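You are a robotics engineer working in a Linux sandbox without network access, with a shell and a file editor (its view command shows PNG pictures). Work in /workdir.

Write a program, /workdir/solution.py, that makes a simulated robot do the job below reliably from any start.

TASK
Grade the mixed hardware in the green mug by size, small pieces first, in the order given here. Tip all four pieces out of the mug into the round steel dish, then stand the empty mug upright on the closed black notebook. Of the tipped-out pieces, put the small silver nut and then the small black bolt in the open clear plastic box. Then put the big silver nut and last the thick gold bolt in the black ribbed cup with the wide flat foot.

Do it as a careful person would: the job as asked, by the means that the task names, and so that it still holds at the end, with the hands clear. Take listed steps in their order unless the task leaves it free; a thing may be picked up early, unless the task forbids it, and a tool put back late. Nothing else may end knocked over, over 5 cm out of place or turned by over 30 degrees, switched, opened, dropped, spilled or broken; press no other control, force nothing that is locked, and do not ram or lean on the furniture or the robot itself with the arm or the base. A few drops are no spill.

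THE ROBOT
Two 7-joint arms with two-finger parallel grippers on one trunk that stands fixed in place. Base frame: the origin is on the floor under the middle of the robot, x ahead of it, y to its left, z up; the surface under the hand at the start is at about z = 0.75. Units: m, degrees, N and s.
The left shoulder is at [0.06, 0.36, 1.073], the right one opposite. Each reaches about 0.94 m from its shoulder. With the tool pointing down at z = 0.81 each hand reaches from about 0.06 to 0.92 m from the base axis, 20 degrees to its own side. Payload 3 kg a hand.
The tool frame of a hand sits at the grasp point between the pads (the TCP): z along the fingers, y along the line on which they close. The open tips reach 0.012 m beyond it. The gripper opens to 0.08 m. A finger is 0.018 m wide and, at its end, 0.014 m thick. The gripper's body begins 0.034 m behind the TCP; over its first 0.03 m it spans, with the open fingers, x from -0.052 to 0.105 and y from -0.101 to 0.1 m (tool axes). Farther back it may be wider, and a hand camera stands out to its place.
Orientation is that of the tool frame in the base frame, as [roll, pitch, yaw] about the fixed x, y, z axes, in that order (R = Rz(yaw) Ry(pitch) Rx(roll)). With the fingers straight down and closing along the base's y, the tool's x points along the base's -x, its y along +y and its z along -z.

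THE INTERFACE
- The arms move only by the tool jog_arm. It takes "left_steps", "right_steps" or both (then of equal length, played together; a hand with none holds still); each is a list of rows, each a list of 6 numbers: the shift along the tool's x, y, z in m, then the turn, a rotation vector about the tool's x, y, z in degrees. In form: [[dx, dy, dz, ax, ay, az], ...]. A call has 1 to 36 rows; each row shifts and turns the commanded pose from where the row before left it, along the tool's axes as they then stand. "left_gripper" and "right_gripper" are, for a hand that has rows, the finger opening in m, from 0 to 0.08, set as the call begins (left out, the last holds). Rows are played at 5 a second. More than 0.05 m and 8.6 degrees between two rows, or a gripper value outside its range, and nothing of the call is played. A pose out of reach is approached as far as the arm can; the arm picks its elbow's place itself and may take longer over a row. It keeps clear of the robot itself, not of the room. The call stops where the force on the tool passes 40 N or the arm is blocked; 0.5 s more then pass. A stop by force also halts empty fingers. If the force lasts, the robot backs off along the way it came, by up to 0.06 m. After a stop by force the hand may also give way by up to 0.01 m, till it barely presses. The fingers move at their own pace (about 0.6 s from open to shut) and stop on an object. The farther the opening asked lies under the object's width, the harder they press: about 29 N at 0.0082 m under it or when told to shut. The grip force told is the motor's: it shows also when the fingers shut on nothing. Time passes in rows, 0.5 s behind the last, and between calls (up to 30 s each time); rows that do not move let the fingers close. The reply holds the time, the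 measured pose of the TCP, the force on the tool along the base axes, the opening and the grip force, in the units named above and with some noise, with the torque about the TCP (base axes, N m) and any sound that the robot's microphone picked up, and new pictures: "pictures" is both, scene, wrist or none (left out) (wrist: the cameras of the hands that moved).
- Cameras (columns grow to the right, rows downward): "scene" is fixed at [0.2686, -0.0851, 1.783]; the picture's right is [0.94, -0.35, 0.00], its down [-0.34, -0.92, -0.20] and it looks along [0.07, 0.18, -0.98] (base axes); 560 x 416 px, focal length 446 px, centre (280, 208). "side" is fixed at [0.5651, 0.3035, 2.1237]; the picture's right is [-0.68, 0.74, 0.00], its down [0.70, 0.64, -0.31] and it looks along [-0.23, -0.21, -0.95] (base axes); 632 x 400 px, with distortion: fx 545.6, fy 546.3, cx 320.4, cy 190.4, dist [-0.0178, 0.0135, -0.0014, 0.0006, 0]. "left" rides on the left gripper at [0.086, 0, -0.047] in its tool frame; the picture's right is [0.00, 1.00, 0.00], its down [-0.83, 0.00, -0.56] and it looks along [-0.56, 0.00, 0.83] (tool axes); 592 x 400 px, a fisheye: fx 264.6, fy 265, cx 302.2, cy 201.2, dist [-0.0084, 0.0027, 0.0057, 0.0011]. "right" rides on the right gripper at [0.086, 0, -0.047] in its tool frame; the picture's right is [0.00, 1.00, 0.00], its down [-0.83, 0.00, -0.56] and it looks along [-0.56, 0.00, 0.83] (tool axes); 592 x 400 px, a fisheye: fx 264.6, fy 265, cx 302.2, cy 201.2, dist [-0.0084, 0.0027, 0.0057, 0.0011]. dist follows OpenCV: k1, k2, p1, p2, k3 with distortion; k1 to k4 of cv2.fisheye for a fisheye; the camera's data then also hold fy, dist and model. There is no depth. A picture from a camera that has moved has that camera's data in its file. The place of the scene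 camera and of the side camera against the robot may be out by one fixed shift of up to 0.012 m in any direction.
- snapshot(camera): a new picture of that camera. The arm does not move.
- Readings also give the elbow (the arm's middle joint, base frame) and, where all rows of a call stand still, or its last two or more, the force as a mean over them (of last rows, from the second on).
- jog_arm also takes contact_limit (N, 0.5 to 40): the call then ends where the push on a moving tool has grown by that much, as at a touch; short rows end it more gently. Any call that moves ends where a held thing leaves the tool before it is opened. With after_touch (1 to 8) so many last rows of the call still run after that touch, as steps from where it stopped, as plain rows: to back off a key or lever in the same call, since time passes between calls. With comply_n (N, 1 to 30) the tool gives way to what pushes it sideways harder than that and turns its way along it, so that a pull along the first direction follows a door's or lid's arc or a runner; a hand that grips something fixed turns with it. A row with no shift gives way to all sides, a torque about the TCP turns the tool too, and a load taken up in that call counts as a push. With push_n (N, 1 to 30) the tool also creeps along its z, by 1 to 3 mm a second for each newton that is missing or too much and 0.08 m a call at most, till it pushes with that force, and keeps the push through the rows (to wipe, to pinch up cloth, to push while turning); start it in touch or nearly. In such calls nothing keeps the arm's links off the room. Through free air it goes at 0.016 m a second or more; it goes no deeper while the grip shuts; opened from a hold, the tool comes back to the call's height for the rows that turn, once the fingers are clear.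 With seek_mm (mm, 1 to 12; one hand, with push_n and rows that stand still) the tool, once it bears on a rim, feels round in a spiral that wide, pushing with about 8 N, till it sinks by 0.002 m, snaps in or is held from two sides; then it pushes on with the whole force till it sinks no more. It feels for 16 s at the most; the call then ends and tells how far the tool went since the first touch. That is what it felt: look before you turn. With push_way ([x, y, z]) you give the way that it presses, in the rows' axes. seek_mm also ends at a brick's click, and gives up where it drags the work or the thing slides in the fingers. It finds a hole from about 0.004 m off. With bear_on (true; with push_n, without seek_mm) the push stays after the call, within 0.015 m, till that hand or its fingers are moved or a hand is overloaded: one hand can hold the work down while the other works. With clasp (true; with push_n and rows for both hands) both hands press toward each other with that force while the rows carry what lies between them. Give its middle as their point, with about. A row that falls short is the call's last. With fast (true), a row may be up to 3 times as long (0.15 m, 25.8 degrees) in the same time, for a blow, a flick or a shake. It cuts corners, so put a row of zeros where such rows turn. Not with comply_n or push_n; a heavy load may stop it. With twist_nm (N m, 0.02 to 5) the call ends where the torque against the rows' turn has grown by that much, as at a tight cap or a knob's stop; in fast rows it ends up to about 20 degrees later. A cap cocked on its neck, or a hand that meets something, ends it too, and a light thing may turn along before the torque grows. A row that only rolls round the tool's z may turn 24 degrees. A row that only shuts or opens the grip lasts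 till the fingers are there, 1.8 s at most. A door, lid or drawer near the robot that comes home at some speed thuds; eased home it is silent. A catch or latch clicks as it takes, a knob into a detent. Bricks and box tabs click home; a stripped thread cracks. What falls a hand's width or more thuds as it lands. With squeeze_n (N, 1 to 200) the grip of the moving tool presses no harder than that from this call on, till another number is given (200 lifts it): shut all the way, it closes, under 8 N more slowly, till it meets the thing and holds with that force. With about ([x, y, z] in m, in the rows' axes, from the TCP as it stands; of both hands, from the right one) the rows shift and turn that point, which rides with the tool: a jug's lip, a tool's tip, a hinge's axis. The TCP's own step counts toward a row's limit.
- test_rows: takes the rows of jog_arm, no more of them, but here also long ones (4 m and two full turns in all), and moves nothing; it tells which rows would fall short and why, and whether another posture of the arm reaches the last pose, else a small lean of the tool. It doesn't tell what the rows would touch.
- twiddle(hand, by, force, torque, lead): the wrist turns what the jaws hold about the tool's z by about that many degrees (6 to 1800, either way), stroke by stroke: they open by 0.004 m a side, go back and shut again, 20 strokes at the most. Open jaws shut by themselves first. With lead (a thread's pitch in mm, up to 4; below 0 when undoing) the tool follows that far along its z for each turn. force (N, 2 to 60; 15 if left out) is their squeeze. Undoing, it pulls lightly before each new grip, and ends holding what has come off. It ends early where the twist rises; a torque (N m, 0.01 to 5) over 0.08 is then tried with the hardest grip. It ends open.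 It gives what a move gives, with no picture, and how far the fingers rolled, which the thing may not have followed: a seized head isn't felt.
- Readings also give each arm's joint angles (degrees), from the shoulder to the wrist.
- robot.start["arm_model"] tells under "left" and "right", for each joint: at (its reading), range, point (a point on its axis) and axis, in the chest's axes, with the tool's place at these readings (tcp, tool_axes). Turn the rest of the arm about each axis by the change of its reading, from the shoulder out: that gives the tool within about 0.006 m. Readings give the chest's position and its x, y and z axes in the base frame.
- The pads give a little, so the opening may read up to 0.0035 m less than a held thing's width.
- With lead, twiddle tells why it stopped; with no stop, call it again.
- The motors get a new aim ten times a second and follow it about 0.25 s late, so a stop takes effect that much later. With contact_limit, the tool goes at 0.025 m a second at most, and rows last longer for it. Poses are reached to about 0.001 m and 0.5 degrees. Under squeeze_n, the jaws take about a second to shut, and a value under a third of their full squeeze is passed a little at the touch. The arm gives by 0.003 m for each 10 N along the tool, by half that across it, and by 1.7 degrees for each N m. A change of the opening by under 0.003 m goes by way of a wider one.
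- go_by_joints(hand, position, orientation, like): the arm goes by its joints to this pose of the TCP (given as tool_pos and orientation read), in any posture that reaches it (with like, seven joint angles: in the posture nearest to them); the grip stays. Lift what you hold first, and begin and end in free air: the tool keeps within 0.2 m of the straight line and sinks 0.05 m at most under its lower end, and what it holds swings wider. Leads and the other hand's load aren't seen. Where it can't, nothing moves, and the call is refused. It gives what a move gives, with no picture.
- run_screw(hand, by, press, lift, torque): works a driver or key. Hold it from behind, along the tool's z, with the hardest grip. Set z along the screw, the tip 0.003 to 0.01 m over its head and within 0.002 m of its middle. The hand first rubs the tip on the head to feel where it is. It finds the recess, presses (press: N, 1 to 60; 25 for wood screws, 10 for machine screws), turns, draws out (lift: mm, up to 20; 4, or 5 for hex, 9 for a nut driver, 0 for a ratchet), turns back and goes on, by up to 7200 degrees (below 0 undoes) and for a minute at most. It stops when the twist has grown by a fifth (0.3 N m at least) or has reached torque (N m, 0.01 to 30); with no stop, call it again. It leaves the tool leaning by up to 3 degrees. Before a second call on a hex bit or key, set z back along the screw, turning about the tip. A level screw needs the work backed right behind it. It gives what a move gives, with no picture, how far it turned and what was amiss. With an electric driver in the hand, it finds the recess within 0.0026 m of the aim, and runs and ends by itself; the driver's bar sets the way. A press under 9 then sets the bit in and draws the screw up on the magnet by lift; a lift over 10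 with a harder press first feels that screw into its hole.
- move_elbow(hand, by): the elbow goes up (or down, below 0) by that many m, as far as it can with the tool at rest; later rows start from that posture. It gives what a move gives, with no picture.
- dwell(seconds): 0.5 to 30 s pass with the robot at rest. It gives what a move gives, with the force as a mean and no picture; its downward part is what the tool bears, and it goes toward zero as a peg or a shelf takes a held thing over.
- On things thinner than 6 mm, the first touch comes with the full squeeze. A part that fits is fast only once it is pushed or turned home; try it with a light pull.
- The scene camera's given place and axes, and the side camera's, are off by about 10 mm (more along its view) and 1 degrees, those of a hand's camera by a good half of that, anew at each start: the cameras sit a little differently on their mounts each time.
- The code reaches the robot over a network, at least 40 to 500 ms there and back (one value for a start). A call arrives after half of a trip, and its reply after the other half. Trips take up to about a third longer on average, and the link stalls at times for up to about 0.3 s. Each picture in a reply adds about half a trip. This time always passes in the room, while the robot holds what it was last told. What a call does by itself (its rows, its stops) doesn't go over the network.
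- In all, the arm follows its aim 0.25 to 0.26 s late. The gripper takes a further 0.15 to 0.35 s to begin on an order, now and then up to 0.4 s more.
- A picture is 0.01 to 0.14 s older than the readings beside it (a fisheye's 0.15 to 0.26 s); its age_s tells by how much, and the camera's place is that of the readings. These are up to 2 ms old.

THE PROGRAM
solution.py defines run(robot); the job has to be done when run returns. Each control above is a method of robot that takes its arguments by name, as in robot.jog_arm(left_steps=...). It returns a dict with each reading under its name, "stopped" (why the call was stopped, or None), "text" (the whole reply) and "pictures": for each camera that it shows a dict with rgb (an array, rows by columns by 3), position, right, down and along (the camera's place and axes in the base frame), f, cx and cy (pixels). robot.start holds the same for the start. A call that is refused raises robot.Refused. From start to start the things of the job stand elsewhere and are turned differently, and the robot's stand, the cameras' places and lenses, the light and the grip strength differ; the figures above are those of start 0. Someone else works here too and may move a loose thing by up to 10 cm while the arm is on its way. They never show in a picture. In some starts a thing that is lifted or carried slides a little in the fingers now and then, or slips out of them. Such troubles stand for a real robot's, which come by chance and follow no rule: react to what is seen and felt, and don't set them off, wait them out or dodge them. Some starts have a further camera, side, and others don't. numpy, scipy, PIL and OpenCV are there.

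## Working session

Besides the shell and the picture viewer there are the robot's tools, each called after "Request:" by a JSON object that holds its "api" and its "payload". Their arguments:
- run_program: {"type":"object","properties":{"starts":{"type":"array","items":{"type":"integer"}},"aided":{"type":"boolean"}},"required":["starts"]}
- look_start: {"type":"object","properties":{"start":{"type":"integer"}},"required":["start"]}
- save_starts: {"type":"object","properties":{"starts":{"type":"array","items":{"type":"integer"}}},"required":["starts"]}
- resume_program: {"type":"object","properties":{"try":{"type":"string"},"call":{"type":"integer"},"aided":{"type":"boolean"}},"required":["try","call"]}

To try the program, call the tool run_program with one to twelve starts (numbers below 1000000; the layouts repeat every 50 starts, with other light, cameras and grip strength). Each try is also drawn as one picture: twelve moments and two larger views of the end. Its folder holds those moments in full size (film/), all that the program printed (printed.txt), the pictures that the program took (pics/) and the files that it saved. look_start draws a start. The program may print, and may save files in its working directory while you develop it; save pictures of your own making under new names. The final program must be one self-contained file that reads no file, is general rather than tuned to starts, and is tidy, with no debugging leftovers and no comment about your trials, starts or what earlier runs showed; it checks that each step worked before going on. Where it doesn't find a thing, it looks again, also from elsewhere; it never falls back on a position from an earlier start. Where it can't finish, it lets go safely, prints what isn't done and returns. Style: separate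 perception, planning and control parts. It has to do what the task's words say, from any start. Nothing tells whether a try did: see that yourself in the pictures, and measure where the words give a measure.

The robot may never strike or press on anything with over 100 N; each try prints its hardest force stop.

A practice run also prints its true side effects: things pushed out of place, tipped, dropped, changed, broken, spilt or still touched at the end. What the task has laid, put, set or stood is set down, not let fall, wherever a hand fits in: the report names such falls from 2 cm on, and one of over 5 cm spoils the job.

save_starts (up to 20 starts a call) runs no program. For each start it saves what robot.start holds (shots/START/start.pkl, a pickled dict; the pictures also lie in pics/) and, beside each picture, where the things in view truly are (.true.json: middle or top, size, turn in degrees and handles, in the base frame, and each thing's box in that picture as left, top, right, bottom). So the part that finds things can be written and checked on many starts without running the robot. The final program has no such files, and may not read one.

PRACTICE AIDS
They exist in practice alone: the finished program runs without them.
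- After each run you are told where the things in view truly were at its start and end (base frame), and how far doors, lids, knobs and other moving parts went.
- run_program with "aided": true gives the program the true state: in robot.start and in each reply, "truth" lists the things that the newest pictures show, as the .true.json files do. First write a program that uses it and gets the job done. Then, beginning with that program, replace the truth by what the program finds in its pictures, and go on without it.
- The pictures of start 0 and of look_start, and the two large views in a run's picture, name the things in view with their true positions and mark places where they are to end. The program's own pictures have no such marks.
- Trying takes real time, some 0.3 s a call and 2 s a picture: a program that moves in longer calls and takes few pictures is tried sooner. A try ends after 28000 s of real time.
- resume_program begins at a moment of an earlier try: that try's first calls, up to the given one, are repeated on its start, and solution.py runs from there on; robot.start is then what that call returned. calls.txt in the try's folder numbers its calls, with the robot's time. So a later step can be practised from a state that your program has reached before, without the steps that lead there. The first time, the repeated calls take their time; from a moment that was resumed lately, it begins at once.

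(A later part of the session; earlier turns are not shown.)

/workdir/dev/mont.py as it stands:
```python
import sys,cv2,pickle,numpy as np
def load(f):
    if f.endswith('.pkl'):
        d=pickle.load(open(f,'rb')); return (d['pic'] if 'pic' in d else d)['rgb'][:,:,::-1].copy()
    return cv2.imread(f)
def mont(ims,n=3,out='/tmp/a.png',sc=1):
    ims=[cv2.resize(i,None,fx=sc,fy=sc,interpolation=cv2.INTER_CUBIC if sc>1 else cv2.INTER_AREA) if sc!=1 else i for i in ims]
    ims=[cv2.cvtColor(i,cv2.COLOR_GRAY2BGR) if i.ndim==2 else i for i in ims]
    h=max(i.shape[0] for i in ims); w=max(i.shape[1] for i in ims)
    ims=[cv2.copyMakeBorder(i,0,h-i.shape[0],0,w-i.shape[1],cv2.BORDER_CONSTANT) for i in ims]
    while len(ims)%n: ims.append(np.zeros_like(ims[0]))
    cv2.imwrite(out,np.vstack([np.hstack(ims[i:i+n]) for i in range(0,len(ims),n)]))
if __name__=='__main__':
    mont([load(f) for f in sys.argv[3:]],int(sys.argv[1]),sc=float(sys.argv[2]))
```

```bash
cd /workdir && cat src/p7_job.py
```

```text
# ======================================================================================
# The job
# ======================================================================================

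ORDER = ((SMALL_NUT, BOX), (BLACK_BOLT, BOX), (BIG_NUT, CUP), (GOLD_BOLT, CUP))
# Place, yaw and pitch of the left camera while it surveys the table; the right one mirrors it.
SURVEY = (((0.36, 0.22, 1.17), 0, 18), ((0.42, 0.36, 1.02), -55, 10), ((0.36, 0.30, 1.00), 0, -5),
          ((0.44, 0.28, 1.00), 55, 30), ((0.45, 0.28, 1.02), 0, 45), ((0.62, 0.16, 1.03), 0, 12))
WORK_AREA = (0.6, 0.05), 0.5
SEARCH_GRID = list(itertools.product((0.34, 0.53, 0.72), (-0.34, -0.17, 0.0, 0.17, 0.34)))
TABLE_EDGE = 0.22       # nothing lies nearer to the robot, and the forearm would sweep low to look there
MOVED_BY = 0.125        # how far to search for a thing that someone may have moved


class Bench:
    """The two hands and what is known of the things on the table."""

    def __init__(self, robot):
        self.left, self.right = Hand(robot, "left"), Hand(robot, "right")
        self.table = 0.75
        self.things = {}
        self.first_views = []   # of the table before anything was moved
        self.doubted = None     # the place of a thing that the last check has not borne out

    def others(self, shape=None):
        return [thing for thing in self.things.values() if thing.shape is not shape]

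    def survey(self):
        """Calibrates both cameras and finds the things."""
        hands = self.left, self.right
        views = [[hand.view() for hand in hands]]
        for (x, y, z), yaw, pitch in SURVEY:
            views.append(look_with_both(hands, [camera_pose((x, y, z), yaw, pitch),
                                                camera_pose((x, -y - 0.05, z), -yaw, pitch)]))
        levels = []
        for hand, own in zip(hands, zip(*views)):
            hand.mount, level = calibrate(own, self.table)
            levels.append(level)
        self.table = float(np.mean(levels))
        self.first_views = [view for pair in views for view in pair]
        overview = [view for pair in views[:2] + views[-3:] for view in pair]
        for shape in (MUG, DISH, NOTEBOOK, BOX, CUP):
            thing = find_thing(overview, shape, at(WORK_AREA[0], self.table), WORK_AREA[1], self.others())
            if thing:
                self.things[shape] = thing

    def travel(self, hand, goal, **options):
        """Takes a hand over everything to a pose."""
        if hand.wound_up and not hand.held:
            hand.unwind()
        level = self.table + 0.1 if apart(hand.pose[0], goal[0]) > 0.12 else 0.0
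        hand.move(plan_transfer(hand.reach, hand.pose, goal, level, self.others()), **options)

    def park(self, hand):
        """Takes a hand out of the other's way."""
        place = np.array([0.4, 0.5 * np.sign(hand.reach.shoulder[1]), 1.1])
        if apart(hand.pose[0], place) > 0.02:
            self.travel(hand, (place, downward(hand.reach.bearing(place))))

    def look_down(self, hand, target, tips, yaw, offset, **options):
        """A view of a point from nearly overhead; None if the hand cannot get there."""
        pose = plan_vantage(hand.reach, target, target - offset * heading(yaw), tips, yaw, self.others())
        if pose is None:
            return None
        self.travel(hand, pose, rest=3, picture=True, **options)
        return hand.view()

    def support(self, point):
        """The height of the surface under a point."""
        return max([self.table] + [thing.floor[2] for thing in self.others(MUG) if thing.holds(point)])

    def recognise(self, view, shape, spot, reach, lookalikes=()):
        """Looks for a thing around a spot; the mug may stand on another thing."""
        if shape is not MUG:
            taken = [thing for thing in self.others(shape) if thing.shape is not MUG]
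            return find_thing([view], shape, at(spot, self.table), reach, [*taken, *lookalikes])
        levels = [self.table] + [base.floor[2] for base in self.others()
                                 if base.shape in (NOTEBOOK, DISH) and base.holds(at(spot, 0), -reach)]
        found = [find_thing([view], shape, at(spot, level), reach, lookalikes) for level in levels]
        found = [mug for mug in found if mug and abs(self.support(mug.foot) - mug.foot[2]) < 0.004]
        return max(found, key=lambda mug: mug.score, default=None)

    def home_in(self, hand, shape, spot, higher, lookalikes, **options):
        """Looks at a spot and follows what shows there till it is right below; gives it with the view."""
        for rise in (higher, 0.0, 0.0):
            target = at(spot, self.table + shape.top.z)
            view = self.look_down(hand, target, target[2] + 0.06 + rise, hand.reach.easy_way(spot), 0.05, **options)
            thing = view and self.recognise(view, shape, spot, MOVED_BY + rise, lookalikes)
            if not thing:
                break
            if apart(thing.foot, spot) < 0.02 and not rise:
                return thing, view
            spot = thing.foot
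        return None, None

    def is_genuine(self, hand, thing, view):
        """Whether views from two sides bear out a find: from above alone, other things may look the same."""
        top = thing.foot + thing.shape.top.z * UP
        sides = [self.look_down(hand, top, top[2] + 0.06, hand.reach.easy_way(top) + off, 0.09) for off in (60, -60)]
        return find_thing([view, *filter(None, sides)], thing.shape, thing.foot, 0.025) is not None

    def locate(self, hand, shape, **options):
        """Finds a thing from right above it: where it was last, or else by a search; gives it with the view."""
        known, lookalikes = self.things.get(shape), []
        near = known.foot if known else WORK_AREA[0]
        spots = [(near, 0.0)] if known else []
        spots += [(spot, 0.1) for spot in [near, *sorted(SEARCH_GRID, key=lambda spot: apart(spot, near))]]
        for spot, higher in spots:
            thing, view = self.home_in(hand, shape, spot, higher, lookalikes, **options)
            if not thing:
                continue
            as_expected = known and self.doubted is None and apart(thing.foot, near) < 0.02
            if as_expected or self.is_genuine(hand, thing, view):
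                self.things[shape] = thing
                return thing, view
            lookalikes.append(thing)
        raise Unfinished(f"the {shape.name} is nowhere to be seen")

    def confirm(self, view, shape):
        """Checks with a last view that a thing still stands where the plan has it. The hand may hide much
        of a vessel, so a doubt about one is let pass when a thorough look has just cleared it."""
        thing, doubted, self.doubted = self.things.get(shape), self.doubted, None
        if thing is None or shape is not MUG and doubted is not None and apart(doubted, thing.foot) < 0.004:
            return
        if not is_there(view, thing):
            self.doubted = thing.foot
            raise Setback(f"the {shape.name} has moved")


def persist(attempt, hand, tries, failure):
    """Repeats an attempt until it tells of success."""
    for _ in range(tries):
        try:
            if attempt():
                return
        except Setback as setback:
            print(f"{failure}: {setback}; trying again")
            if isinstance(setback, Unreached):
                hand.unwind()
    raise Unfinished(failure)


class MugWork:
    """Emptying the mug and standing it on the notebook, with the right hand."""

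    def __init__(self, bench):
        self.bench, self.hand = bench, bench.right
        self.poured = False

    def take(self):
        """Pinches the mug's wall and lifts it."""
        bench, hand = self.bench, self.hand
        if MUG not in bench.things:                     # it has slipped, and should stand below the hand
            below = hand.pose[0] + hand.pose[1] @ MUG_HOLD[0]
            bench.things[MUG] = Thing(MUG, at(below, bench.support(below)), 0.0, 0.0)
            hand.move([hand.raised(max(bench.table + 0.18 - hand.pose[0][2], 0.02))])
        mug, view = bench.locate(hand, MUG, opening=FULL_OPEN)
        path = plan_mug_grip(hand.reach, mug, handle_side([view], mug))
        if path is None:
            raise Unfinished("the mug is out of reach")
        above, on_rim = path
        bench.confirm(hand.look([(above[0] + 0.03 * UP, above[1]), above], opening=0.036), MUG)
        if hand.feel(on_rim, 0.0, limit=4.0) > 0.004 or not hand.shut(200, 0.003, 0.011):
            hand.open(0.036)
            hand.move([hand.raised(0.05)], step=0.02)
            raise Setback("the fingers have missed the mug's wall")
        del bench.things[MUG]
        hand.move([hand.raised(0.06)], step=0.015)

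    def glance(self, shape):
        """Carries the mug up to a thing and finds that thing anew; gives it, and how the mug sits."""
        bench, hand = self.bench, self.hand
        spot, distance = bench.things[shape].foot, shape.top.half_x + 0.08
        for shift in 0.05 * np.array([0 * X, 0 * X, X, -X, Y, -Y]):
            path = plan_glance(hand.reach, spot + shift, distance, bench.table + 0.175, bench.others())
            if path is None:
                continue
            view = hand.look(path, step=0.035, swing=7.0)
            thing = bench.recognise(view, shape, spot, MOVED_BY)
            if thing and apart(thing.foot, spot) < 0.025:
                bench.things[shape] = thing
                return thing, mug_in_hand(view, MUG_HOLD)
            spot = thing.foot if thing else spot
        raise Unfinished(f"the {shape.name} is not to be seen within reach")

    def pour(self):
        """Tips the mug out over the dish, and rights it again."""
        if not self.hand.held:
            self.take()
        dish, hold = self.glance(DISH)
        path = plan_pour(self.hand.reach, hold, dish)
        if path is None:
            raise Unfinished("the dish is out of reach")
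        descent, swirl, emptying, ascent = path
        self.hand.move(descent, step=0.02, swing=6.0)
        self.hand.move(swirl)
        self.hand.move(emptying, swing=3.0, rest=1)
        self.poured = True
        self.hand.move(ascent, step=0.03, swing=7.0)

    def set_down(self, hold, foot):
        """Lowers the mug until it stands, and lets go."""
        hand = self.hand
        path = plan_stand(hand.reach, hold, foot)
        if path is None:
            raise Unfinished("the place for the mug is out of reach")
        hand.move(path, step=0.025, swing=7.0, rest=1)
        if not 0.003 < hand.feel(hand.raised(-0.022), 0.022, 0.003, 4.0):
            hand.move([hand.raised(0.05)], step=0.02)
            raise Setback("the mug has found nothing to stand on")
        hand.open(0.03)
        self.bench.things[MUG] = Thing(MUG, foot, 0.0, 0.0)
        hand.move([hand.raised(0.05)], step=0.02)

    def stand(self):
        """Stands the mug on the notebook and tells whether it is seen there, upright and empty."""
        bench = self.bench
        if not self.hand.held:
            self.take()
        notebook, hold = self.glance(NOTEBOOK)
        self.set_down(hold, notebook.floor)
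        mug, view = bench.locate(self.hand, MUG, opening=FULL_OPEN)
        notebook = bench.things[NOTEBOOK] = bench.recognise(view, NOTEBOOK, notebook.foot, MOVED_BY) or notebook
        self.poured = mug_is_empty(view, mug)
        return self.poured and notebook.holds(mug.foot, MUG.base.corner)

    def attempt(self):
        if not self.poured:
            self.pour()
        return self.stand()

    def run(self):
        for shape in (MUG, DISH, NOTEBOOK):
            if shape not in self.bench.things:
                self.bench.locate(self.hand, shape)
        persist(self.attempt, self.hand, 8, "the mug does not stand empty on the notebook")
        self.bench.park(self.hand)

    def let_go(self):
        """Stands a mug that is still held on the notebook."""
        if self.hand.held:
            self.set_down(MUG_HOLD, self.bench.things[NOTEBOOK].floor)


class Grading:
    """Moving the pieces from the dish to their vessels, with the left hand."""

    def __init__(self, bench):
        self.bench, self.hand = bench, bench.left
        self.loose = [kind for kind, _ in ORDER]
        self.graded = {BOX: {}, CUP: {}}
        self.failed = []        # grasps that have come to nothing, as (place, yaw)
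        self.shifted = []       # the kinds that the hand has tried to move to make room, in turn
        self.dragged = []       # those of them that were dragged
        self.lay = {}           # where each kind lay in the dish before that
        self.variation = itertools.cycle((0, 18, -18))      # of the yaws from which a site is seen
        self.grasp = None
        self.fallen = None      # where the piece at hand was last known to be, if not in the dish
        self.searched = []      # the spots around which it has been looked for in vain

    def look_round(self, point, tips, offset, count=5):
        """Views of a point from all round."""
        hand = self.hand
        middle = hand.reach.bearing(point) + hand.reach.easy_yaw + next(self.variation)
        yaws = middle + np.linspace(-1, 1, count) * min(115, 40 * (count - 1))
        if wrap(azimuth(hand.pose[1][:, 1]) - 90, middle) > middle:
            yaws = yaws[::-1]
        views = [self.bench.look_down(hand, point, tips, yaw, offset, opening=FULL_OPEN) for yaw in yaws]
        return [view for view in views if view]

    def inspect(self, site, kinds, count=5):
        """Finds pieces on a site; gives the site as it now stands, too."""
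        bench = self.bench
        for _ in range(3):
            tips = max(site.floor[2] + (0.065 if site.shape is PATCH else 0.045), site.rim[2] + 0.015)
            views = self.look_round(site.floor, tips, min(0.05, site.shape.top.half_y + 0.012), count)
            if len(views) < 2:
                break
            if site.shape is PATCH:
                return site, find_pieces(views, kinds, site)
            seen = find_again(views, site)
            if seen:
                bench.things[site.shape] = seen
                return seen, find_pieces(views, kinds, seen)
            site, _ = bench.locate(self.hand, site.shape)
        raise Setback(f"the {site.shape.name} cannot be seen well")

    def plan(self, site, piece, pieces):
        """A grasp for a piece; None if it is covered, or is to be laid flat first."""
        neighbours = [other for other in pieces.values() if other is not piece]
        too_tall = piece.kind is GOLD_BOLT and piece.stands and site.shape is DISH
        if too_tall and self.dragged.count(piece.kind) < 3 or any(covers(other, piece) for other in neighbours):
            return None
        floor = max(site.floor[2], piece.bottom - 0.005)
        return plan_grasp(self.hand.reach, piece, floor, neighbours, self.bench.others(), self.failed)

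    def pick(self, site, grasp):
        """Pinches a piece and lifts it over the site's rim."""
        bench, hand = self.bench, self.hand
        place, axes = grasp.pose
        above = at(place, max(grasp.clear + 0.004, site.rim[2] + TIP + 0.006)), axes
        bench.travel(hand, above, opening=grasp.opening, rest=3, picture=True)
        bench.confirm(hand.view(), site.shape)
        hand.move([(at(place, grasp.clear), axes)], step=0.005, rest=1, contact_limit=3.0)
        self.failed.append((place + TIP * axes[:, 2], azimuth(axes[:, 1]) - 90))
        short = hand.feel(grasp.pose, 0.012)
        if hand.reply["stopped"] and short < 0.002:
            hand.move([hand.raised(SKIM)])
        if short > 0.002 or not hand.shut(SQUEEZE, 0.5 * grasp.kind.narrowest, grasp.width + 0.002):
            hand.open(grasp.opening)
            hand.move([above], step=0.015)
            raise Setback(f"the fingers have missed the {grasp.kind.name}")
        self.grasp = grasp
        hand.move([above], step=0.012)
        self.failed = []

    def put(self, vessel, inside):
        """Sets the held piece down in a vessel."""
        bench, hand = self.bench, self.hand
        opening = max(hand.held, self.grasp.kind.narrowest) + 0.004
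        pose = plan_release(hand.reach, self.grasp, opening, vessel, inside, bench.others())
        if pose is None:
            raise Unfinished(f"the hand finds no way into the {vessel.shape.name}")
        above = at(pose[0], max(pose[0][2], vessel.rim[2] + TIP) + 0.018), pose[1]
        bench.travel(hand, above, rest=3, picture=True)
        bench.confirm(hand.view(), vessel.shape)
        if hand.feel(pose, 0.006, 0.003) > 0.008 and hand.pose[0][2] > vessel.rim[2] + TIP - 0.003:
            hand.move([above], step=0.015)
            raise Setback(f"the hand has met the {vessel.shape.name}")
        hand.open(opening)
        hand.move([above], step=0.012)

    def drag(self, dish, piece, pieces):
        """Draws a piece into the open with the shut finger tips."""
        bench, hand = self.bench, self.hand
        neighbours = [other for other in pieces.values() if other is not piece]
        plan = plan_drag(hand.reach, piece, neighbours, bench.others(), dish.floor)
        if plan is None:
            raise Setback(f"the {piece.kind.name} is out of reach")
        (place, axes), shift = plan
        above = at(place, max(place[2], dish.rim[2] + TIP) + 0.008), axes
        bench.travel(hand, above, opening=0.0, rest=3, picture=True)
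        bench.confirm(hand.view(), DISH)
        hand.feel((place - 0.004 * UP, axes), 0.01, limit=2.0)
        hand.play(STILL * 3 + rows_through(hand.pose, [(hand.pose[0] + shift, axes)], 0.003), push_n=3)
        hand.move([(at(hand.pose[0], above[0][2]), axes)], step=0.015)

    def in_the_way(self, kind, pieces):
        """The pieces that keep the fingers from this kind, itself included; if it is unseen, all that may
        hide it. The likeliest to help when moved comes first."""
        target = pieces.get(kind)

        def merit(piece):
            other = target and piece is not target
            nearness = 3 * covers(piece, target) - 200 * gap_between(piece, target) if other else 0
            return nearness + 100 * piece.middle[2] - 1.5 * self.shifted.count(piece.kind) - (piece is target)

        self.lay = {piece.kind: piece.middle for piece in pieces.values()} | self.lay
        if target:
            near = [piece for piece in pieces.values() if gap_between(piece, target) < 0.02]
        else:
            near = [piece for piece in pieces.values() if apart(piece.middle, self.lay[piece.kind]) < 0.015]
        return sorted(near, key=merit, reverse=True)

    def make_room(self, dish, kind, near, pieces):
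        """Moves one of the near pieces into the open. An awkward pinch takes turns with dragging."""
        for piece in near:
            grasp, tries = self.plan(dish, piece, pieces), self.shifted.count(piece.kind)
            if grasp and (grasp.good and tries < 4 or grasp.cost < 2 * GOOD_GRASP and tries % 2 == 0):
                self.shifted.append(piece.kind)
                self.pick(dish, grasp)
                if piece.kind is not kind or not grasp.firm:
                    self.put(dish, list(pieces.values()))
                return
        self.shifted.append(near[0].kind)
        self.dragged.append(near[0].kind)
        self.drag(dish, near[0], pieces)

    def hiding_places(self, spot, goal):
        """Where a piece that fell at a spot may lie, the likeliest first: in the vessel below, where a
        wide look round shows something new, or at either end of its way."""
        bench = self.bench
        vessels = [thing for thing in bench.others(MUG) if thing.shape is not NOTEBOOK]
        yield from (vessel for vessel in vessels if vessel.holds(spot, -0.02))
        for middle in (spot, (spot + bench.things[DISH].foot) / 2):
            middle = at(middle, bench.table + 0.003)
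            if views := self.look_round(middle, bench.table + 0.18, 0.08):
                specks = new_specks(bench.first_views, views, middle, bench.others(NOTEBOOK))
                for speck in specks[specks[:, 0] > TABLE_EDGE][:3]:
                    yield Thing(PATCH, at(speck, bench.support(speck)), 0.0, 0.0)
        yield from (vessel for vessel in vessels if vessel.shape in (DISH, goal) and not vessel.holds(spot, -0.02))

    def search(self, kind, shape):
        """Looks for a fallen piece; gives the site where it shows best and what is seen there."""
        finds = []
        for site in self.hiding_places(self.fallen, shape):
            kinds = self.loose if site.shape is DISH else [kind, *self.graded.get(site.shape, ())]
            try:
                site, pieces = self.inspect(site, kinds)
            except Setback:
                continue
            if kind in pieces:
                if site.shape is PATCH or pieces[kind].score > kind.enough + 0.1:
                    return site, pieces
                finds.append((site, pieces))
        if not finds:
            self.searched.append(self.fallen)
            self.fallen, self.lay = None, {}
            raise (Setback if len(self.searched) < 3 else Unfinished)(f"the {kind.name} is nowhere to be seen")
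        return max(finds, key=lambda find: find[1][kind].score)

    def fetch(self, kind, shape):
        """Takes a step towards holding the piece; tells whether it is found in its vessel instead."""
        if self.fallen is None:
            site, pieces = self.inspect(self.bench.things[DISH], self.loose)
        else:
            site, pieces = self.search(kind, shape)
            self.fallen = None if site.shape is DISH else self.fallen
        if site.shape is shape and lies_deep(pieces[kind], site):
            self.graded[shape] = pieces
            return True
        grasp = kind in pieces and self.plan(site, pieces[kind], pieces)
        if grasp and (grasp.good or site.shape is not DISH):
            self.pick(site, grasp)
        elif site.shape is not DISH:
            raise Setback(f"the {kind.name} cannot be gripped where it lies")
        elif near := self.in_the_way(kind, pieces):
            self.make_room(site, kind, near, pieces)
        else:
            self.fallen = self.searched[-1] if self.searched else site.floor
        return False

    def deliver(self, kind, shape):
        """Puts the held piece in its vessel and tells whether it is seen there."""
        before = self.bench.things.get(shape)
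        vessel, _ = self.bench.locate(self.hand, shape)
        inside = list(self.graded[shape].values()) if before and apart(before.foot, vessel.foot) < 0.01 else []
        self.put(vessel, inside)
        self.fallen = vessel.floor
        vessel, pieces = self.inspect(vessel, [kind, *self.graded[shape]], 3)
        if kind not in pieces or not lies_deep(pieces[kind], vessel):
            return False
        self.graded[shape].update(pieces)
        return True

    def attempt(self, kind, shape):
        """Goes on from wherever the last attempt has ended; tells whether the piece is in its vessel."""
        try:
            if self.hand.held and self.grasp.kind is not kind:
                self.put(self.bench.locate(self.hand, DISH)[0], [])
            if not self.hand.held and self.fetch(kind, shape):
                return True
            return bool(self.hand.held) and self.deliver(kind, shape)
        except Slipped:
            if self.grasp.kind is kind:
                self.fallen = self.hand.pose[0]
            raise

    def run(self, kind, shape):
        self.shifted, self.dragged, self.lay, self.fallen, self.searched = [], [], {}, None, []
        persist(lambda: self.attempt(kind, shape), self.hand, 24, f"the {kind.name} is not in the {shape.name}")
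        self.loose.remove(kind)

    def let_go(self):
        """Puts a piece that is still held back in the dish."""
        if self.hand.held:
            self.put(self.bench.locate(self.hand, DISH)[0], [])


def run(robot):
    """Does the steps in their order, and ends with both hands empty and out of the way."""
    bench = Bench(robot)
    mug_work, grading = MugWork(bench), Grading(bench)
    steps = [("tip the pieces into the dish and stand the mug on the notebook", mug_work.run)]
    steps += [(f"put the {kind.name} in the {shape.name}", functools.partial(grading.run, kind, shape))
              for kind, shape in ORDER]
    try:
        bench.survey()
        bench.park(bench.left)
        while steps:
            steps[0][1]()
            steps.pop(0)
    except (Unfinished, Setback, robot.Refused) as trouble:
        print(f"Stopped: {trouble}. Not done: " + "; ".join(name for name, _ in steps) + ".")
    for work in (mug_work, grading):
        try:
            work.let_go()
            bench.park(work.hand)
        except (Unfinished, Setback, robot.Refused) as trouble:
            print(f"The {work.hand.side} hand is not clear: {trouble}.")
```

```bash
cd /workdir && cat src/p1_view.py src/p3_things.py; cat dev/t42.py; cat dev/faults.json; cat dev/faults.py
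```

```text
# ======================================================================================
# Perception: pictures
# ======================================================================================

def blur(image, sigma):
    return cv2.GaussianBlur(image, (0, 0), sigma)


def disc(radius):
    return cv2.getStructuringElement(cv2.MORPH_ELLIPSE, (2 * int(radius) + 1,) * 2)


def fill_hull(image, pixels, value):
    cv2.fillConvexPoly(image, cv2.convexHull(np.round(pixels).astype(np.int32)), value)


def lookup(image, pixels, mode=cv2.INTER_LINEAR):
    """The image's values at a 2-D array of pixels; zero outside."""
    return cv2.remap(image, np.ascontiguousarray(pixels, np.float32), None, mode)


def tool_pose(reply, side):
    return (np.array(reply[side + "_tool_pos"]),
            Rotation.from_euler("xyz", reply[side + "_orientation"], degrees=True).as_matrix())


class View:
    """A picture of a hand's fisheye camera, with the place that it was taken from."""

    def __init__(self, reply, side, mount=np.zeros(6)):
        picture = reply["pictures"][side]
        self.rgb = picture["rgb"]
        self.focal = np.array([picture["f"], picture["fy"]])
        self.middle = np.array([picture["cx"], picture["cy"]])
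        self.lens = np.r_[picture["dist"][::-1], 1.0]
        self.given_eye = np.array(picture["position"])
        self.given_axes = Rotation.from_matrix(
            np.c_[picture["right"], picture["down"], picture["along"]]).as_matrix()
        self.tool = tool_pose(reply, side)
        self.opening = reply[side + "_width"]
        self.remount(mount)

    def remount(self, mount):
        """Applies the camera's error on its mount: a shift and a rotation vector."""
        self.eye = self.given_eye + self.given_axes @ mount[:3]
        self.axes = self.given_axes @ Rotation.from_rotvec(mount[3:6]).as_matrix()
        rows, columns = np.indices(self.rgb.shape[:2])
        clear = (np.hypot(columns - self.middle[0], rows - self.middle[1]) < 280).astype(np.uint8)
        clear[:2] = 0
        outline = [(-0.003, 0.015), (0.017, 0.015), (0.032, -0.02), (0.032, -PALM), (-0.003, -PALM)]
        for sign in (-1, 1):
            finger = [(x, sign * (self.opening / 2 + y), z) for x in (-0.013, 0.013) for y, z in outline]
            fill_hull(clear, self.project(self.tool[0] + finger @ self.tool[1].T), 0)
        palm = self.project(self.tool[0] + self.tool[1] @ [0.022, 0.0, -PALM])
        clear[rows > palm[1] - 8 - 0.0006 * (columns - palm[0]) ** 2] = 0
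        self.clear = clear

    def project(self, points):
        local = (np.asarray(points) - self.eye) @ self.axes
        radius = np.hypot(local[..., 0], local[..., 1]) + 1e-12
        angle = np.minimum(np.arctan2(radius, local[..., 2]), 1.5)
        scale = angle * np.polyval(self.lens, angle * angle) / radius
        return local[..., :2] * scale[..., None] * self.focal + self.middle


class Sheet:
    """A view redrawn as a map of a level square: rows run along y, columns along x."""

    def __init__(self, view, middle, half, pitch):
        self.eye, self.pitch = view.eye, pitch
        self.corner = np.asarray(middle) - [half, half, 0.0]
        rows, columns = np.indices((int(round(2 * half / pitch)) + 1,) * 2)
        self.points = self.corner + pitch * np.dstack([columns, rows, 0 * rows])
        pixels = view.project(self.points)
        self.rgb = np.maximum(lookup(view.rgb.astype(np.float32), pixels, cv2.INTER_CUBIC), 0)
        self.log = np.log(self.rgb + 6)
        self.clear = lookup(view.clear, pixels, cv2.INTER_NEAREST)
        reach = np.linalg.norm(self.points - self.eye, axis=-1)
        self.grain = reach * reach / abs(self.eye[2] - self.corner[2]) / view.focal[0]

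    def pixel(self, points):
        """Where points of any height appear on the map."""
        ray = points - self.eye
        on_plane = self.eye[:2] + ray[..., :2] * ((self.corner[2] - self.eye[2]) / ray[..., 2:])
        return (on_plane - self.corner[:2]) / self.pitch

    def edges(self, faint, sigma=1.0):
        """Sharp edges as (cos, sin) of twice their direction; contrast counts up to about faint."""
        smooth = blur(self.log, sigma)
        gy, gx = np.gradient(smooth, axis=(0, 1))
        xx, yy, xy = (gx * gx).mean(2), (gy * gy).mean(2), (gx * gy).mean(2)
        strength = np.sqrt(xx + yy) + 1e-6
        around = blur(strength, 2.5 * sigma)
        field = np.dstack([yy - xx, -2 * xy]) / (strength * (around + faint * 0.25 / sigma))[..., None]
        field -= blur(field, 3.5 * sigma)
        return field * cv2.erode(self.clear, disc(3 * sigma))[..., None]


# ======================================================================================
# Perception: mug, dish, notebook, box and cup
# ======================================================================================

@dataclass(frozen=True)
class Outline:
    """A level rectangle with round corners (or a circle), at a height over the thing's foot."""
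    z: float
    half_x: float
    half_y: float
    corner: float

    def distance(self, points):
        """Signed distance on the plan: below zero inside."""
        q = np.abs(points[..., :2]) - [self.half_x - self.corner, self.half_y - self.corner]
        return np.linalg.norm(np.maximum(q, 0), axis=-1) + np.minimum(q.max(-1), 0) - self.corner

    def points(self, count):
        ways = heading(np.arange(0.01, 360, 7.5))
        loop = np.sign(ways) * [self.half_x - self.corner, self.half_y - self.corner, 0] + self.corner * ways
        loop = np.vstack([loop, loop[:1]]) + self.z * UP
        run = np.r_[0, np.cumsum(np.linalg.norm(np.diff(loop, axis=0), axis=1))]
        return np.stack([np.interp(np.arange(count) * run[-1] / count, run, column) for column in loop.T], 1)


def circle(z, radius):
    return Outline(z, radius, radius, radius)


@dataclass(frozen=True)
class Shape:
    """How a thing looks and what room it takes."""
    name: str
    top: Outline
    base: Outline
    tint: str
    weights: tuple      # of the cues: top edge, base edge, step of the tint at the top, tint in the base
    enough: float       # the least score that counts as seen
    walls: tuple        # outlines from the floor's edge up over the rim

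    def skin(self):
        """Points on its walls and rim."""
        loops = [wall.points(150) for wall in self.walls]
        bands = [np.linspace(low, high, 2 + int(np.linalg.norm(high - low, axis=1).max() / 0.004))
                 for low, high in zip(loops, loops[1:])]
        return np.vstack(bands).reshape(-1, 3)


MUG = Shape("green mug", circle(0.095, 0.0378), circle(0.03, 0.039), "green", (0.7, 0.0, 0.0, 0.6), 0.22,
            (circle(0.006, 0.032), circle(0.095, 0.035), circle(0.095, 0.04), circle(0.088, 0.078)))
DISH = Shape("steel dish", circle(0.0425, 0.074), circle(0.0135, 0.0625), "dim", (0.8, 0.5, 0.3, 0.1), 0.24,
             (circle(0.0135, 0.061), circle(0.042, 0.071), circle(0.042, 0.075)))
NOTEBOOK = Shape("black notebook", Outline(0.012, 0.076, 0.105, 0.004), Outline(0.012, 0.07, 0.1, 0.004),
                 "black", (0.3, 0.0, 0.4, 0.5), 0.42,
                 (Outline(0.013, 0.072, 0.1, 0.004), Outline(0.013, 0.079, 0.106, 0.004)))
BOX = Shape("clear box", Outline(0.058, 0.081, 0.045, 0.022), Outline(0.002, 0.068, 0.032, 0.014),
            "pale", (0.5, 0.3, 0.9, 0.1), 0.3,
            (Outline(0.003, 0.063, 0.028, 0.012), Outline(0.061, 0.074, 0.039, 0.017),
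             Outline(0.061, 0.081, 0.045, 0.022)))
CUP = Shape("black cup", circle(0.024, 0.028), circle(0.003, 0.035), "black", (0.5, 0.5, 0.0, 0.4), 0.78,
            (circle(0.003, 0.025), circle(0.024, 0.025), circle(0.024, 0.029)))
PATCH = Shape("table", circle(0.0, 0.03), circle(0.0, 0.03), "", (), 0.0, (circle(0.0, 0.025),))


@dataclass
class Thing:
    """A shape where it has been found; its foot is the middle of its underside."""
    shape: Shape
    foot: np.ndarray
    yaw: float
    score: float

    @property
    def rim(self):
        return self.foot + max(wall.z for wall in self.shape.walls) * UP

    @property
    def floor(self):
        return self.foot + self.shape.walls[0].z * UP

    def distance(self, points, outline):
        return outline.distance((points - self.foot) @ turn(UP, self.yaw))

    def holds(self, point, margin=0.0):
        return self.distance(point, self.shape.top) < -margin

    def cloud(self):
        return self.foot + self.shape.skin @ turn(UP, self.yaw).T


@functools.lru_cache(maxsize=32)
def tint_map(view, tint):
    """How green, black, dim or pale each pixel is beside the wood, which fills most of a picture."""
    log = np.log(blur(view.rgb.astype(np.float32), 1.0) + 6)
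    seen = log[view.clear > 0][::7]
    woody = seen[seen.mean(1) > np.percentile(seen.mean(1), 55)]
    red, green, blue = np.moveaxis(log - np.median(woody, 0), 2, 0)
    if tint == "green":
        return np.clip((green - np.maximum(red, blue)) / 0.3 - 0.5, 0, 1)
    if tint == "black":
        return np.clip(-green / 0.4 - 2.0, 0, 1) * (green - red < 0.6)
    if tint == "dim":
        return np.clip(-green / 0.7, 0, 1) * (green > -1.5)
    return np.clip((blue - red + 0.05) / 0.17, 0, 1.3) * (green > -0.6) * (blue - red < 0.35)


def level_cues(views, shape, middle, span, pitch):
    """Edges and tint on the levels of the shape's two outlines, averaged over the views."""
    cues = np.zeros((2, 2 * span + 1, 2 * span + 1, 4), np.float32)
    for view in views:
        sheet = Sheet(view, middle + shape.top.z * UP, span * pitch, pitch)
        weight = (sheet.clear / (1 + (sheet.grain / 0.0018) ** 4)).astype(np.float32)
        pixels = view.project(sheet.points)
        if shape is not MUG:
            weight *= 1 - cv2.dilate(lookup(tint_map(view, "green"), pixels), disc(0.003 / pitch))
        tint = lookup(tint_map(view, shape.tint), pixels)
        layer = np.dstack([sheet.edges(0.1, 1.2), tint, np.ones_like(tint)]) * weight[..., None]
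        cues[0] += layer
        cues[1] += lookup(layer, sheet.pixel(sheet.points + (shape.base.z - shape.top.z) * UP))
    return cues / (cues[..., 3:] + 0.2)


def match_shape(views, shape, middle, reach, pitch, yaws, taken=()):
    """The place within reach of middle, on its level, where the shape's outlines and tint fit best."""
    size = int((np.hypot(shape.top.half_x, shape.top.half_y) + 0.01) / pitch)
    span = int(reach / pitch) + size
    grid = pitch * np.dstack(np.meshgrid(np.arange(-span, span + 1), np.arange(-span, span + 1), 0))
    stencil = grid[span - size:span + size + 1, span - size:span + size + 1]
    top, base = level_cues(views, shape, middle, span, pitch)
    free = np.ones(grid.shape[:2], bool)
    for thing in taken:
        free &= thing.distance(middle + grid, thing.shape.top) > 0.02

    def mean(image, where):
        return cv2.filter2D(image, -1, where / np.abs(where).sum())

    def edge(cue, distance):
        band = np.exp(-0.5 * (distance / (0.6 * pitch)) ** 2)
        normal = 2 * np.arctan2(*np.gradient(distance))
        return -sum(cv2.filter2D(cue[..., i], -1, band * wave(normal) / band.sum())
                    for i, wave in enumerate((np.cos, np.sin)))

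    best = Thing(shape, middle, 0.0, -1.0)
    for yaw in yaws:
        above, below = (outline.distance(stencil @ turn(UP, yaw)) for outline in (shape.top, shape.base))
        inner, outer = np.abs(above + 0.0035) < 0.0035, np.abs(above - 0.0035) < 0.0035
        seen = [mean(top[..., 3], band) for band in (inner, outer)]
        step = (mean(top[..., 2], inner) / (seen[0] + 0.01) - mean(top[..., 2], outer) / (seen[1] + 0.01)) * seen[1]
        cues = edge(top, above), edge(base, below), step, mean(base[..., 2], below < 0)
        score = sum(weight * cue for weight, cue in zip(shape.weights, cues)) * free
        _, peak, _, (u, v) = cv2.minMaxLoc(score[size:-size, size:-size])
        if peak > best.score:
            best = Thing(shape, middle + grid[v + size, u + size], yaw, peak)
    return best


def best_match(views, shape, middle, reach, yaws, enough, taken=()):
    """Matches a shape first coarsely and then finely; None if it fits too poorly."""
    round_ = shape.top.corner == shape.top.half_x
    rough = match_shape(views, shape, middle, reach, 0.002, [0.0] if round_ else yaws, taken)
    if rough.score < enough:
        return None
    yaws = [0.0] if round_ else rough.yaw + np.arange(-6, 6.1, 2.0)
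    fine = match_shape(views, shape, rough.foot, 0.016 if shape is DISH else 0.005, 0.0008, yaws)
    fine.score = rough.score
    return fine


def find_thing(views, shape, middle, reach, taken=()):
    """Finds a thing whose foot is level with middle and within reach of it; None if unseen."""
    return best_match(views, shape, middle, reach, np.arange(0, 180, 7.5), shape.enough, taken)


def find_again(views, thing):
    """A known thing as fresh views show it; None if it no longer stands there."""
    seen = best_match(views, thing.shape, thing.foot, 0.025, [thing.yaw], 0.4 * thing.shape.enough)
    return seen if seen and apart(seen.foot, thing.foot) < 0.012 else None


def handle_side(views, mug):
    """The azimuth at which the handle stands out from the mug."""
    angles = np.arange(0, 360, 3.0)
    loop = np.array([(0.052, 0.081), (0.060, 0.081), (0.067, 0.075), (0.072, 0.066), (0.073, 0.055)])
    points = mug.foot + heading(angles)[:, None] * loop[:, :1] + loop[:, 1:] * UP
    body = np.vstack([at(mug.foot, z) + 0.041 * heading(angles) for z in (mug.foot[2], mug.rim[2])])
    votes = 0.0
    for view in views:
        green = (tint_map(view, "green") - 0.3) * view.clear
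        fill_hull(green, view.project(body), 0)
        votes = votes + lookup(green, view.project(points)).mean(1)
    return angles[np.argmax(sum(np.roll(votes, k) for k in range(-2, 3)))]


def best_silhouette(view, poses):
    """Which of these poses of the mug covers the picture's green best, and how well."""
    green = (tint_map(view, "green") - 0.5) * view.clear
    ring = MUG.base.corner * heading(np.arange(0, 360, 10.0))
    body = np.vstack([ring - 0.002 * UP, ring - 0.083 * UP, 0.87 * ring - MUG.top.z * UP])
    fits = []
    for rim, axes in poses:
        cover = np.zeros_like(view.clear)
        fill_hull(cover, view.project(rim + body @ axes.T), 1)
        inside = green[(cover & view.clear) > 0]
        fits.append((inside.sum(), inside.sum() / (0.5 * inside.size + 1)))
    best = int(np.argmax([total for total, _ in fits]))
    return best, fits[best][1]


def mug_in_hand(view, hold):
    """The held mug's pose in the tool frame: it may have pivoted or slid between the pads."""
    holds = [(turn(Y, pivot) @ (hold[0] - slide * hold[1][:, 2]), turn(Y, pivot) @ hold[1])
             for pivot in np.arange(-40, 41, 2.0) for slide in np.arange(-4, 9, 2) / 1000]
    place, axes = view.tool
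    best, share = best_silhouette(view, [(place + axes @ rim, axes @ own) for rim, own in holds])
    return holds[best] if share > 0.6 else hold


def is_there(view, thing):
    """Whether a single low view bears out the place of a thing; the mug is seen from its side."""
    if thing.shape is not MUG:
        return match_shape([view], thing.shape, thing.foot, 0.004, 0.002, [thing.yaw]).score > 0.6 * thing.shape.enough
    shifts = 0.002 * np.array([(x, y, 0) for x in range(-6, 7) for y in range(-6, 7)])
    best, share = best_silhouette(view, [(thing.rim + shift, np.eye(3)) for shift in shifts])
    return share > 0.6 and np.linalg.norm(shifts[best]) < 0.008


exec(open('/workdir/dev/sv.py').read())
ims=[]; SEL=eval(os.environ.get("SEL","range(4)"))
for name in sys.argv[1:]:
    S=Saved(name); first=[S.view(c,k) for c in range(7) for k in S.pics[c]['pictures']]
    for e in [e for e in S.S if e[0]=='specks']:
        views=[S.view(*k) for k in e[2]]; things=[Thing(BYNAME[n],f,y,1) for n,f,y in e[4]]
        now,pl=speck_map(views,e[3],things); old=speck_map(first,e[3])[0]
        st=now-2*cv2.dilate(old,disc(4))-3.5*blur(now,20); pk=(st==cv2.dilate(st,disc(20)))&(st>0.3)
        o=np.argsort(-st[pk])[:5]; print(name,e[1],[(pl[pk][i][:2]*1e3).round().tolist()+[round(float(st[pk][i]),1)] for i in o])
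        ims+=[bgr(Sheet(views[len(views)//2],e[3],0.36,0.0015)),u8(now,0,8),u8(old,0,8),u8(st,0,4)]
mont([ims[i] for i in range(len(ims)) if i//4 in SEL],4,sc=0.62)
{"32": {"drop small silver nut": [0.6], "drop small black bolt": [0.4], "drop big silver nut": [0.45], "drop thick gold bolt": [0.8]}, "3": {"drop small silver nut": [0.4], "drop small black bolt": [0.6], "drop big silver nut": [0.7], "drop thick gold bolt": [0.5]}, "6": {"drop small silver nut": [0.72], "drop small black bolt": [0.35], "drop big silver nut": [0.3], "drop thick gold bolt": [0.85]}, "18": {"drop small silver nut": [0.7], "drop small black bolt": [0.7], "drop big silver nut": [0.8], "drop thick gold bolt": [0.3]}, "30": {"drop small silver nut": [0.3], "drop small black bolt": [0.8], "drop big silver nut": [0.55], "drop thick gold bolt": [0.45]}, "10": {"drop small silver nut": [0.8], "drop small black bolt": [0.3], "drop big silver nut": [0.65], "drop thick gold bolt": [0.65]}}
# ---- development only: injected faults, to exercise the recovery code ----
import json as _js, glob as _gl
_F = {}
def _layout(start):
    c = [t['centre'] for t in start['truth'] if t['name'] == 'steel parts dish'][0]
    best = None
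    for k in range(40):
        for f in _gl.glob(f'/workdir/shots/{k}/pics/*scene.true.json'):
            d = _js.load(open(f)); d = d if isinstance(d, list) else d.get('things')
            for t in d:
                if t['name'] == 'steel parts dish':
                    e = np.linalg.norm(np.subtract(t['centre'], c))
                    if best is None or e < best[0]: best = e, k
    return best[1]
def _take(name):
    if _F.get(name):
        v = _F[name].pop(0)
        if v is not None: _L('FAULT', name, v)
        return v
def _shifted(thing, d): return Thing(thing.shape, thing.foot + at(d, 0), thing.yaw, thing.score)
_survey = Bench.survey
def _survey2(self):
    _survey(self)
    for shape in list(self.things):
        d = _take('after survey ' + shape.name)
        if d == 'lost': del self.things[shape]
        elif d: self.things[shape] = _shifted(self.things[shape], d)
Bench.survey = _survey2
_inspect = Grading.inspect
def _inspect2(self, site, kinds, count=5):
    d = _take('before inspect ' + site.shape.name)
    if d: site = self.bench.things[site.shape] = _shifted(site, d)
    site, pieces = _inspect(self, site, kinds, count)
    d = _take('after inspect ' + site.shape.name)
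    if d:
        site = self.bench.things[site.shape] = _shifted(site, d)
        for p in pieces.values(): p.middle = p.middle + at(d, 0)
    return site, pieces
Grading.inspect = _inspect2
_locate = Bench.locate
def _locate2(self, hand, shape, **o):
    thing, view = _locate(self, hand, shape, **o)
    d = _take('after locate ' + shape.name)
    if d: thing = self.things[shape] = _shifted(thing, d)
    return thing, view
Bench.locate = _locate2
_deliver = Grading.deliver
def _deliver2(self, kind, shape):
    share = _take('drop ' + kind.name)
    if share is not None:
        hand = self.hand; goal = self.bench.things[shape].foot
        place = at(hand.pose[0] + share * (goal - hand.pose[0]), self.bench.table + 0.1)
        self.bench.travel(hand, hand.reach.over(place, hand.reach.bearing(place)))
        for g in (hand.held + 0.006, 0.0): hand.robot.jog_arm(left_steps=STILL * 3, left_gripper=g)
    return _deliver(self, kind, shape)
Grading.deliver = _deliver2
_run0 = _run
def _run(robot):
    k = _layout(robot.start); _F.update(_js.load(open('/workdir/dev/faults.json')).get(str(k), {})); _L('LAYOUT', k, _F)
    _run0(robot)
```

```bash
cd /workdir && cat dev/sv.py | head -40; ls -d tries/03[0-3]* 2>/dev/null || ls | head -30; cat dev/hooks.py | head -80
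```

```text
import sys,pickle,glob,os,time
sys.path.insert(0,'/workdir/dev')
from mont import mont
for f in sorted(glob.glob('/workdir/src/p[0-7]_*.py')): exec(compile(open(f).read(),f,'exec'))
np.set_printoptions(precision=1,suppress=True,linewidth=160)
KINDS=[SMALL_NUT,BLACK_BOLT,BIG_NUT,GOLD_BOLT]; BYNAME={x.name:x for x in KINDS+[MUG,DISH,NOTEBOOK,BOX,CUP,PATCH]}
class Saved:
    def __init__(s,name):
        s.name=name; s.S=pickle.load(open(f'/workdir/runs/{name}/saved.pkl','rb'))
        s.pics={e[1]:e[2] for e in s.S if e[0]=='pic'}; s.mount={e[1]:e[2] for e in s.S if e[0]=='mount'}
        s.pieces=[e for e in s.S if e[0]=='pieces']; s.things=[e for e in s.S if e[0]=='thing']
    def view(s,call,side=None):
        r=dict(s.pics[call]); side=side or list(r['pictures'])[0]
        r['pictures']={side:{**r['pictures'][side],'rgb':cv2.imdecode(r['pictures'][side]['rgb'],1)}}
        return View(r,side,s.mount[side])
    def case(s,e):
        return [s.view(*k) for k in e[2]],[BYNAME[n] for n in e[3]],Thing(BYNAME[e[4][0]],e[4][1],e[4][2],1),{BYNAME[n]:Piece(BYNAME[n],*p) for n,p in e[5].items()},{BYNAME[n]:c for n,c in e[6].items()}
    def at(s,call): return s.case([e for e in s.pieces if e[1]<=call][-1])
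def bgr(v,g=1.0): return (v.rgb*g).clip(0,255).astype(np.uint8)[:,:,::-1].copy()
def u8(a,lo,hi): return np.clip((a-lo)/(hi-lo)*255,0,255).astype(np.uint8)
def overlay(v,mid,F={},half=0.07,pitch=0.0004,truth={}):
    s=Sheet(v,mid,half,pitch); im=bgr(s,1.4)
    for k,col in zip(KINDS,((0,0,255),(255,0,255),(0,255,0),(255,255,0))):
        if k in F:
            for part in k.parts:
                q=(s.pixel(F[k].placed(part))*16).astype(np.int32); a,b=np.split(q,2)
                cv2.polylines(im,[a,b]+[np.array(x) for x in zip(a,b)][::(1 if len(a)==6 else 4)],True,col,1,cv2.LINE_AA,4)
        if truth.get(k) is not None: cv2.circle(im,tuple(int(x) for x in s.pixel(truth[k])),2,col,-1)
    return im
dev
pics
runs
shots
solution.py
src
start0


# ---- development hooks (not part of the final program) ----
import pickle as _pk, time as _time, traceback as _tb, builtins as _bi
np.set_printoptions(precision=1, suppress=True, linewidth=200)
_log = open('log.txt', 'w'); _T = {}; _now = [0.0, 0]; _saved = []
_NAMES = {SMALL_NUT: 'six-millimetre nut', BLACK_BOLT: 'short five-millimetre bolt', BIG_NUT: 'ten-millimetre nut', GOLD_BOLT: 'short eight-millimetre bolt',
          MUG: 'mug', DISH: 'steel parts dish', NOTEBOOK: 'notebook', BOX: 'spares box', CUP: 'ribbed end cap'}
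def _L(*a): _bi.print('%3d %5.1f' % (_now[1], _now[0]), *a, file=_log, flush=True)
def print(*a): _L('PRINT', *a); _bi.print('%.0f' % _now[0], *a)
class _Robot:
    def __init__(s, r): s._r = r; s.start = r.start; s.Refused = r.Refused; s._take(r.start)
    def _take(s, r):
        _now[0] = r['time_s']; r['_call'] = _now[1]
        for t in r.get('truth') or []: _T[t['name']] = t
        if r.get('pictures'):
            q = {k: v for k, v in r.items() if k not in ('text', 'pictures', 'arm_model')}
            q['pictures'] = {k: {**p, 'rgb': cv2.imencode('.png', p['rgb'])[1]} for k, p in r['pictures'].items() if k in ('left', 'right')}
            _saved.append(('pic', _now[1], q))
    def __getattr__(s, n):
        def call(**k):
            r = getattr(s._r, n)(**k); _now[1] += 1; s._take(r)
            for side in ('left', 'right'):
                if side + '_steps' in k or k.get('hand') == side:
                    _L('  .', side[0], n[:3], len(k.get(side + '_steps', [])), {a: b for a, b in k.items() if a in ('contact_limit', 'push_n', side + '_gripper')} or '', np.array(r[side + '_tool_pos']) * 1e3,
                       'w%.1f' % (r[side + '_width'] * 1e3), 'f', np.array(r[side + '_contact_force']), 'q', np.round(r[side + '_joint angles']).astype(int), 'PIC' if r.get('pictures') else '', (r['stopped'] or '')[:70])
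            return r
        return call
_vi = View.__init__
def _view_init(self, reply, side, mount=np.zeros(6)): _vi(self, reply, side, mount); self.key = (reply['_call'], side)
View.__init__ = _view_init
def _true(x):
    t = _T.get(_NAMES.get(x))
    if not t: return None
    c = np.array(t['centre'])
    if x is MUG and t.get('handles'): c = c - 0.019 * unit(at(np.subtract(t['handles'][0], t['centre']), 0))
    return c
def _wrap(name, after):
    f = globals()[name]
    def g(*a, **k):
        t = _time.process_time(); r = f(*a, **k); after(r, _time.process_time() - t, *a, **k); return r
    globals()[name] = g
def _a_thing(r, dt, views, shape, middle, reach, yaws, enough, taken=()):
    c = _true(shape); _saved.append(('thing', _now[1], [v.key for v in views], shape.name, middle, reach, r and (r.foot, r.yaw, r.score), c))
    _L('find', shape.name, len(views), 'r%.2f z%.0f' % (reach, middle[2] * 1e3), 'NONE' if r is None else '%.2f' % r.score + ' at %s' % (r.foot[:2] * 1e3) + (' err %s' % ((r.foot - c)[:2] * 1e3) if c is not None else ''))
def _a_pieces(r, dt, views, kinds, site):
    _saved.append(('pieces', _now[1], [v.key for v in views], [k.name for k in kinds], (site.shape.name, site.foot, site.yaw), {k.name: (p.middle, p.axes, p.score) for k, p in r.items()}, {k.name: _true(k) for k in kinds}))
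    for k in kinds:
        c = _true(k); p = r.get(k)
        _L('piece', site.shape.name, '|', k.name, 'UNSEEN' if p is None else '%.2f tilt %.0f' % (p.score, np.degrees(np.arccos(0.99999 * p.axes[2, 2]))) + ' at %s' % ((p.middle - site.floor) * 1e3),
           '' if c is None else ('err %s' % ((p.middle - c) * 1e3) if p else 'true %s' % ((c - site.floor) * 1e3)))
_wrap('best_match', _a_thing); _wrap('find_pieces', _a_pieces)
_wrap('calibrate', lambda r, dt, views, table: (_saved.append(('mount', views[0].key[1], r[0])), _L('calib', r[0] * 1e3, r[1] * 1e3)))
_wrap('plan_grasp', lambda r, dt, reach, piece, *a: _L('grasp', piece.kind.name, r and 'firm' * int(r.firm) + ' cost %.1f width %.1f open %.1f at %s lean %.0f' % (r.cost, r.width * 1e3, r.opening * 1e3, r.pose[0] * 1e3, np.degrees(np.arccos(-0.999999 * r.pose[1][2, 2]))), '%.1fs' % dt))
_wrap('plan_release', lambda r, dt, reach, grasp, opening, vessel, *a: _L('release', vessel.shape.name, r and 'at %s tips %.1f lean %.0f' % ((r[0] - vessel.floor) * 1e3, (r[0][2] - TIP - vessel.floor[2]) * 1e3, np.degrees(np.arccos(-0.999999 * r[1][2, 2]))), '%.1fs' % dt))
_wrap('plan_drag', lambda r, dt, reach, piece, *a: _L('DRAG', piece.kind.name, r and (r[0][0] * 1e3, r[1] * 1e3)))
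_wrap('mug_in_hand', lambda r, dt, view, hold: _L('inhand', 'pivot %.0f' % np.degrees(Rotation.from_matrix(r[1] @ hold[1].T).magnitude()), 'tilt %.0f' % np.degrees(np.arccos((view.tool[1] @ r[1])[2, 2])), 'true', _T.get('mug', {}).get('tilt')))
_wrap('best_silhouette', lambda r, dt, view, poses: _L('silhouette %.2f' % r[1], (poses[r[0]][0] - poses[len(poses) // 2][0]) * 1e3))
_wrap('is_there', lambda r, dt, view, thing: r or _L('NOT THERE', thing.shape.name, 'err', (thing.foot - _true(thing.shape))[:2] * 1e3))
_wrap('new_specks', lambda r, dt, earlier, views, middle, things: (_saved.append(('specks', _now[1], [v.key for v in views], middle, [(t.shape.name, t.foot, t.yaw) for t in things])), _L('SPECKS', len(views), (r[:6, :2] * 1e3).round().tolist(), '%.1fs' % dt)))
_wrap('mug_is_empty', lambda r, dt, *a: _L('empty', r))
_wrap('handle_side', lambda r, dt, *a: _L('handle', r))
_run = run
def run(robot):
    try: _run(_Robot(robot))
    except Exception: _L(_tb.format_exc()); _bi.print(_tb.format_exc()[-400:])
    finally: _pk.dump(_saved, open('saved.pkl', 'wb')); _L('END')
```

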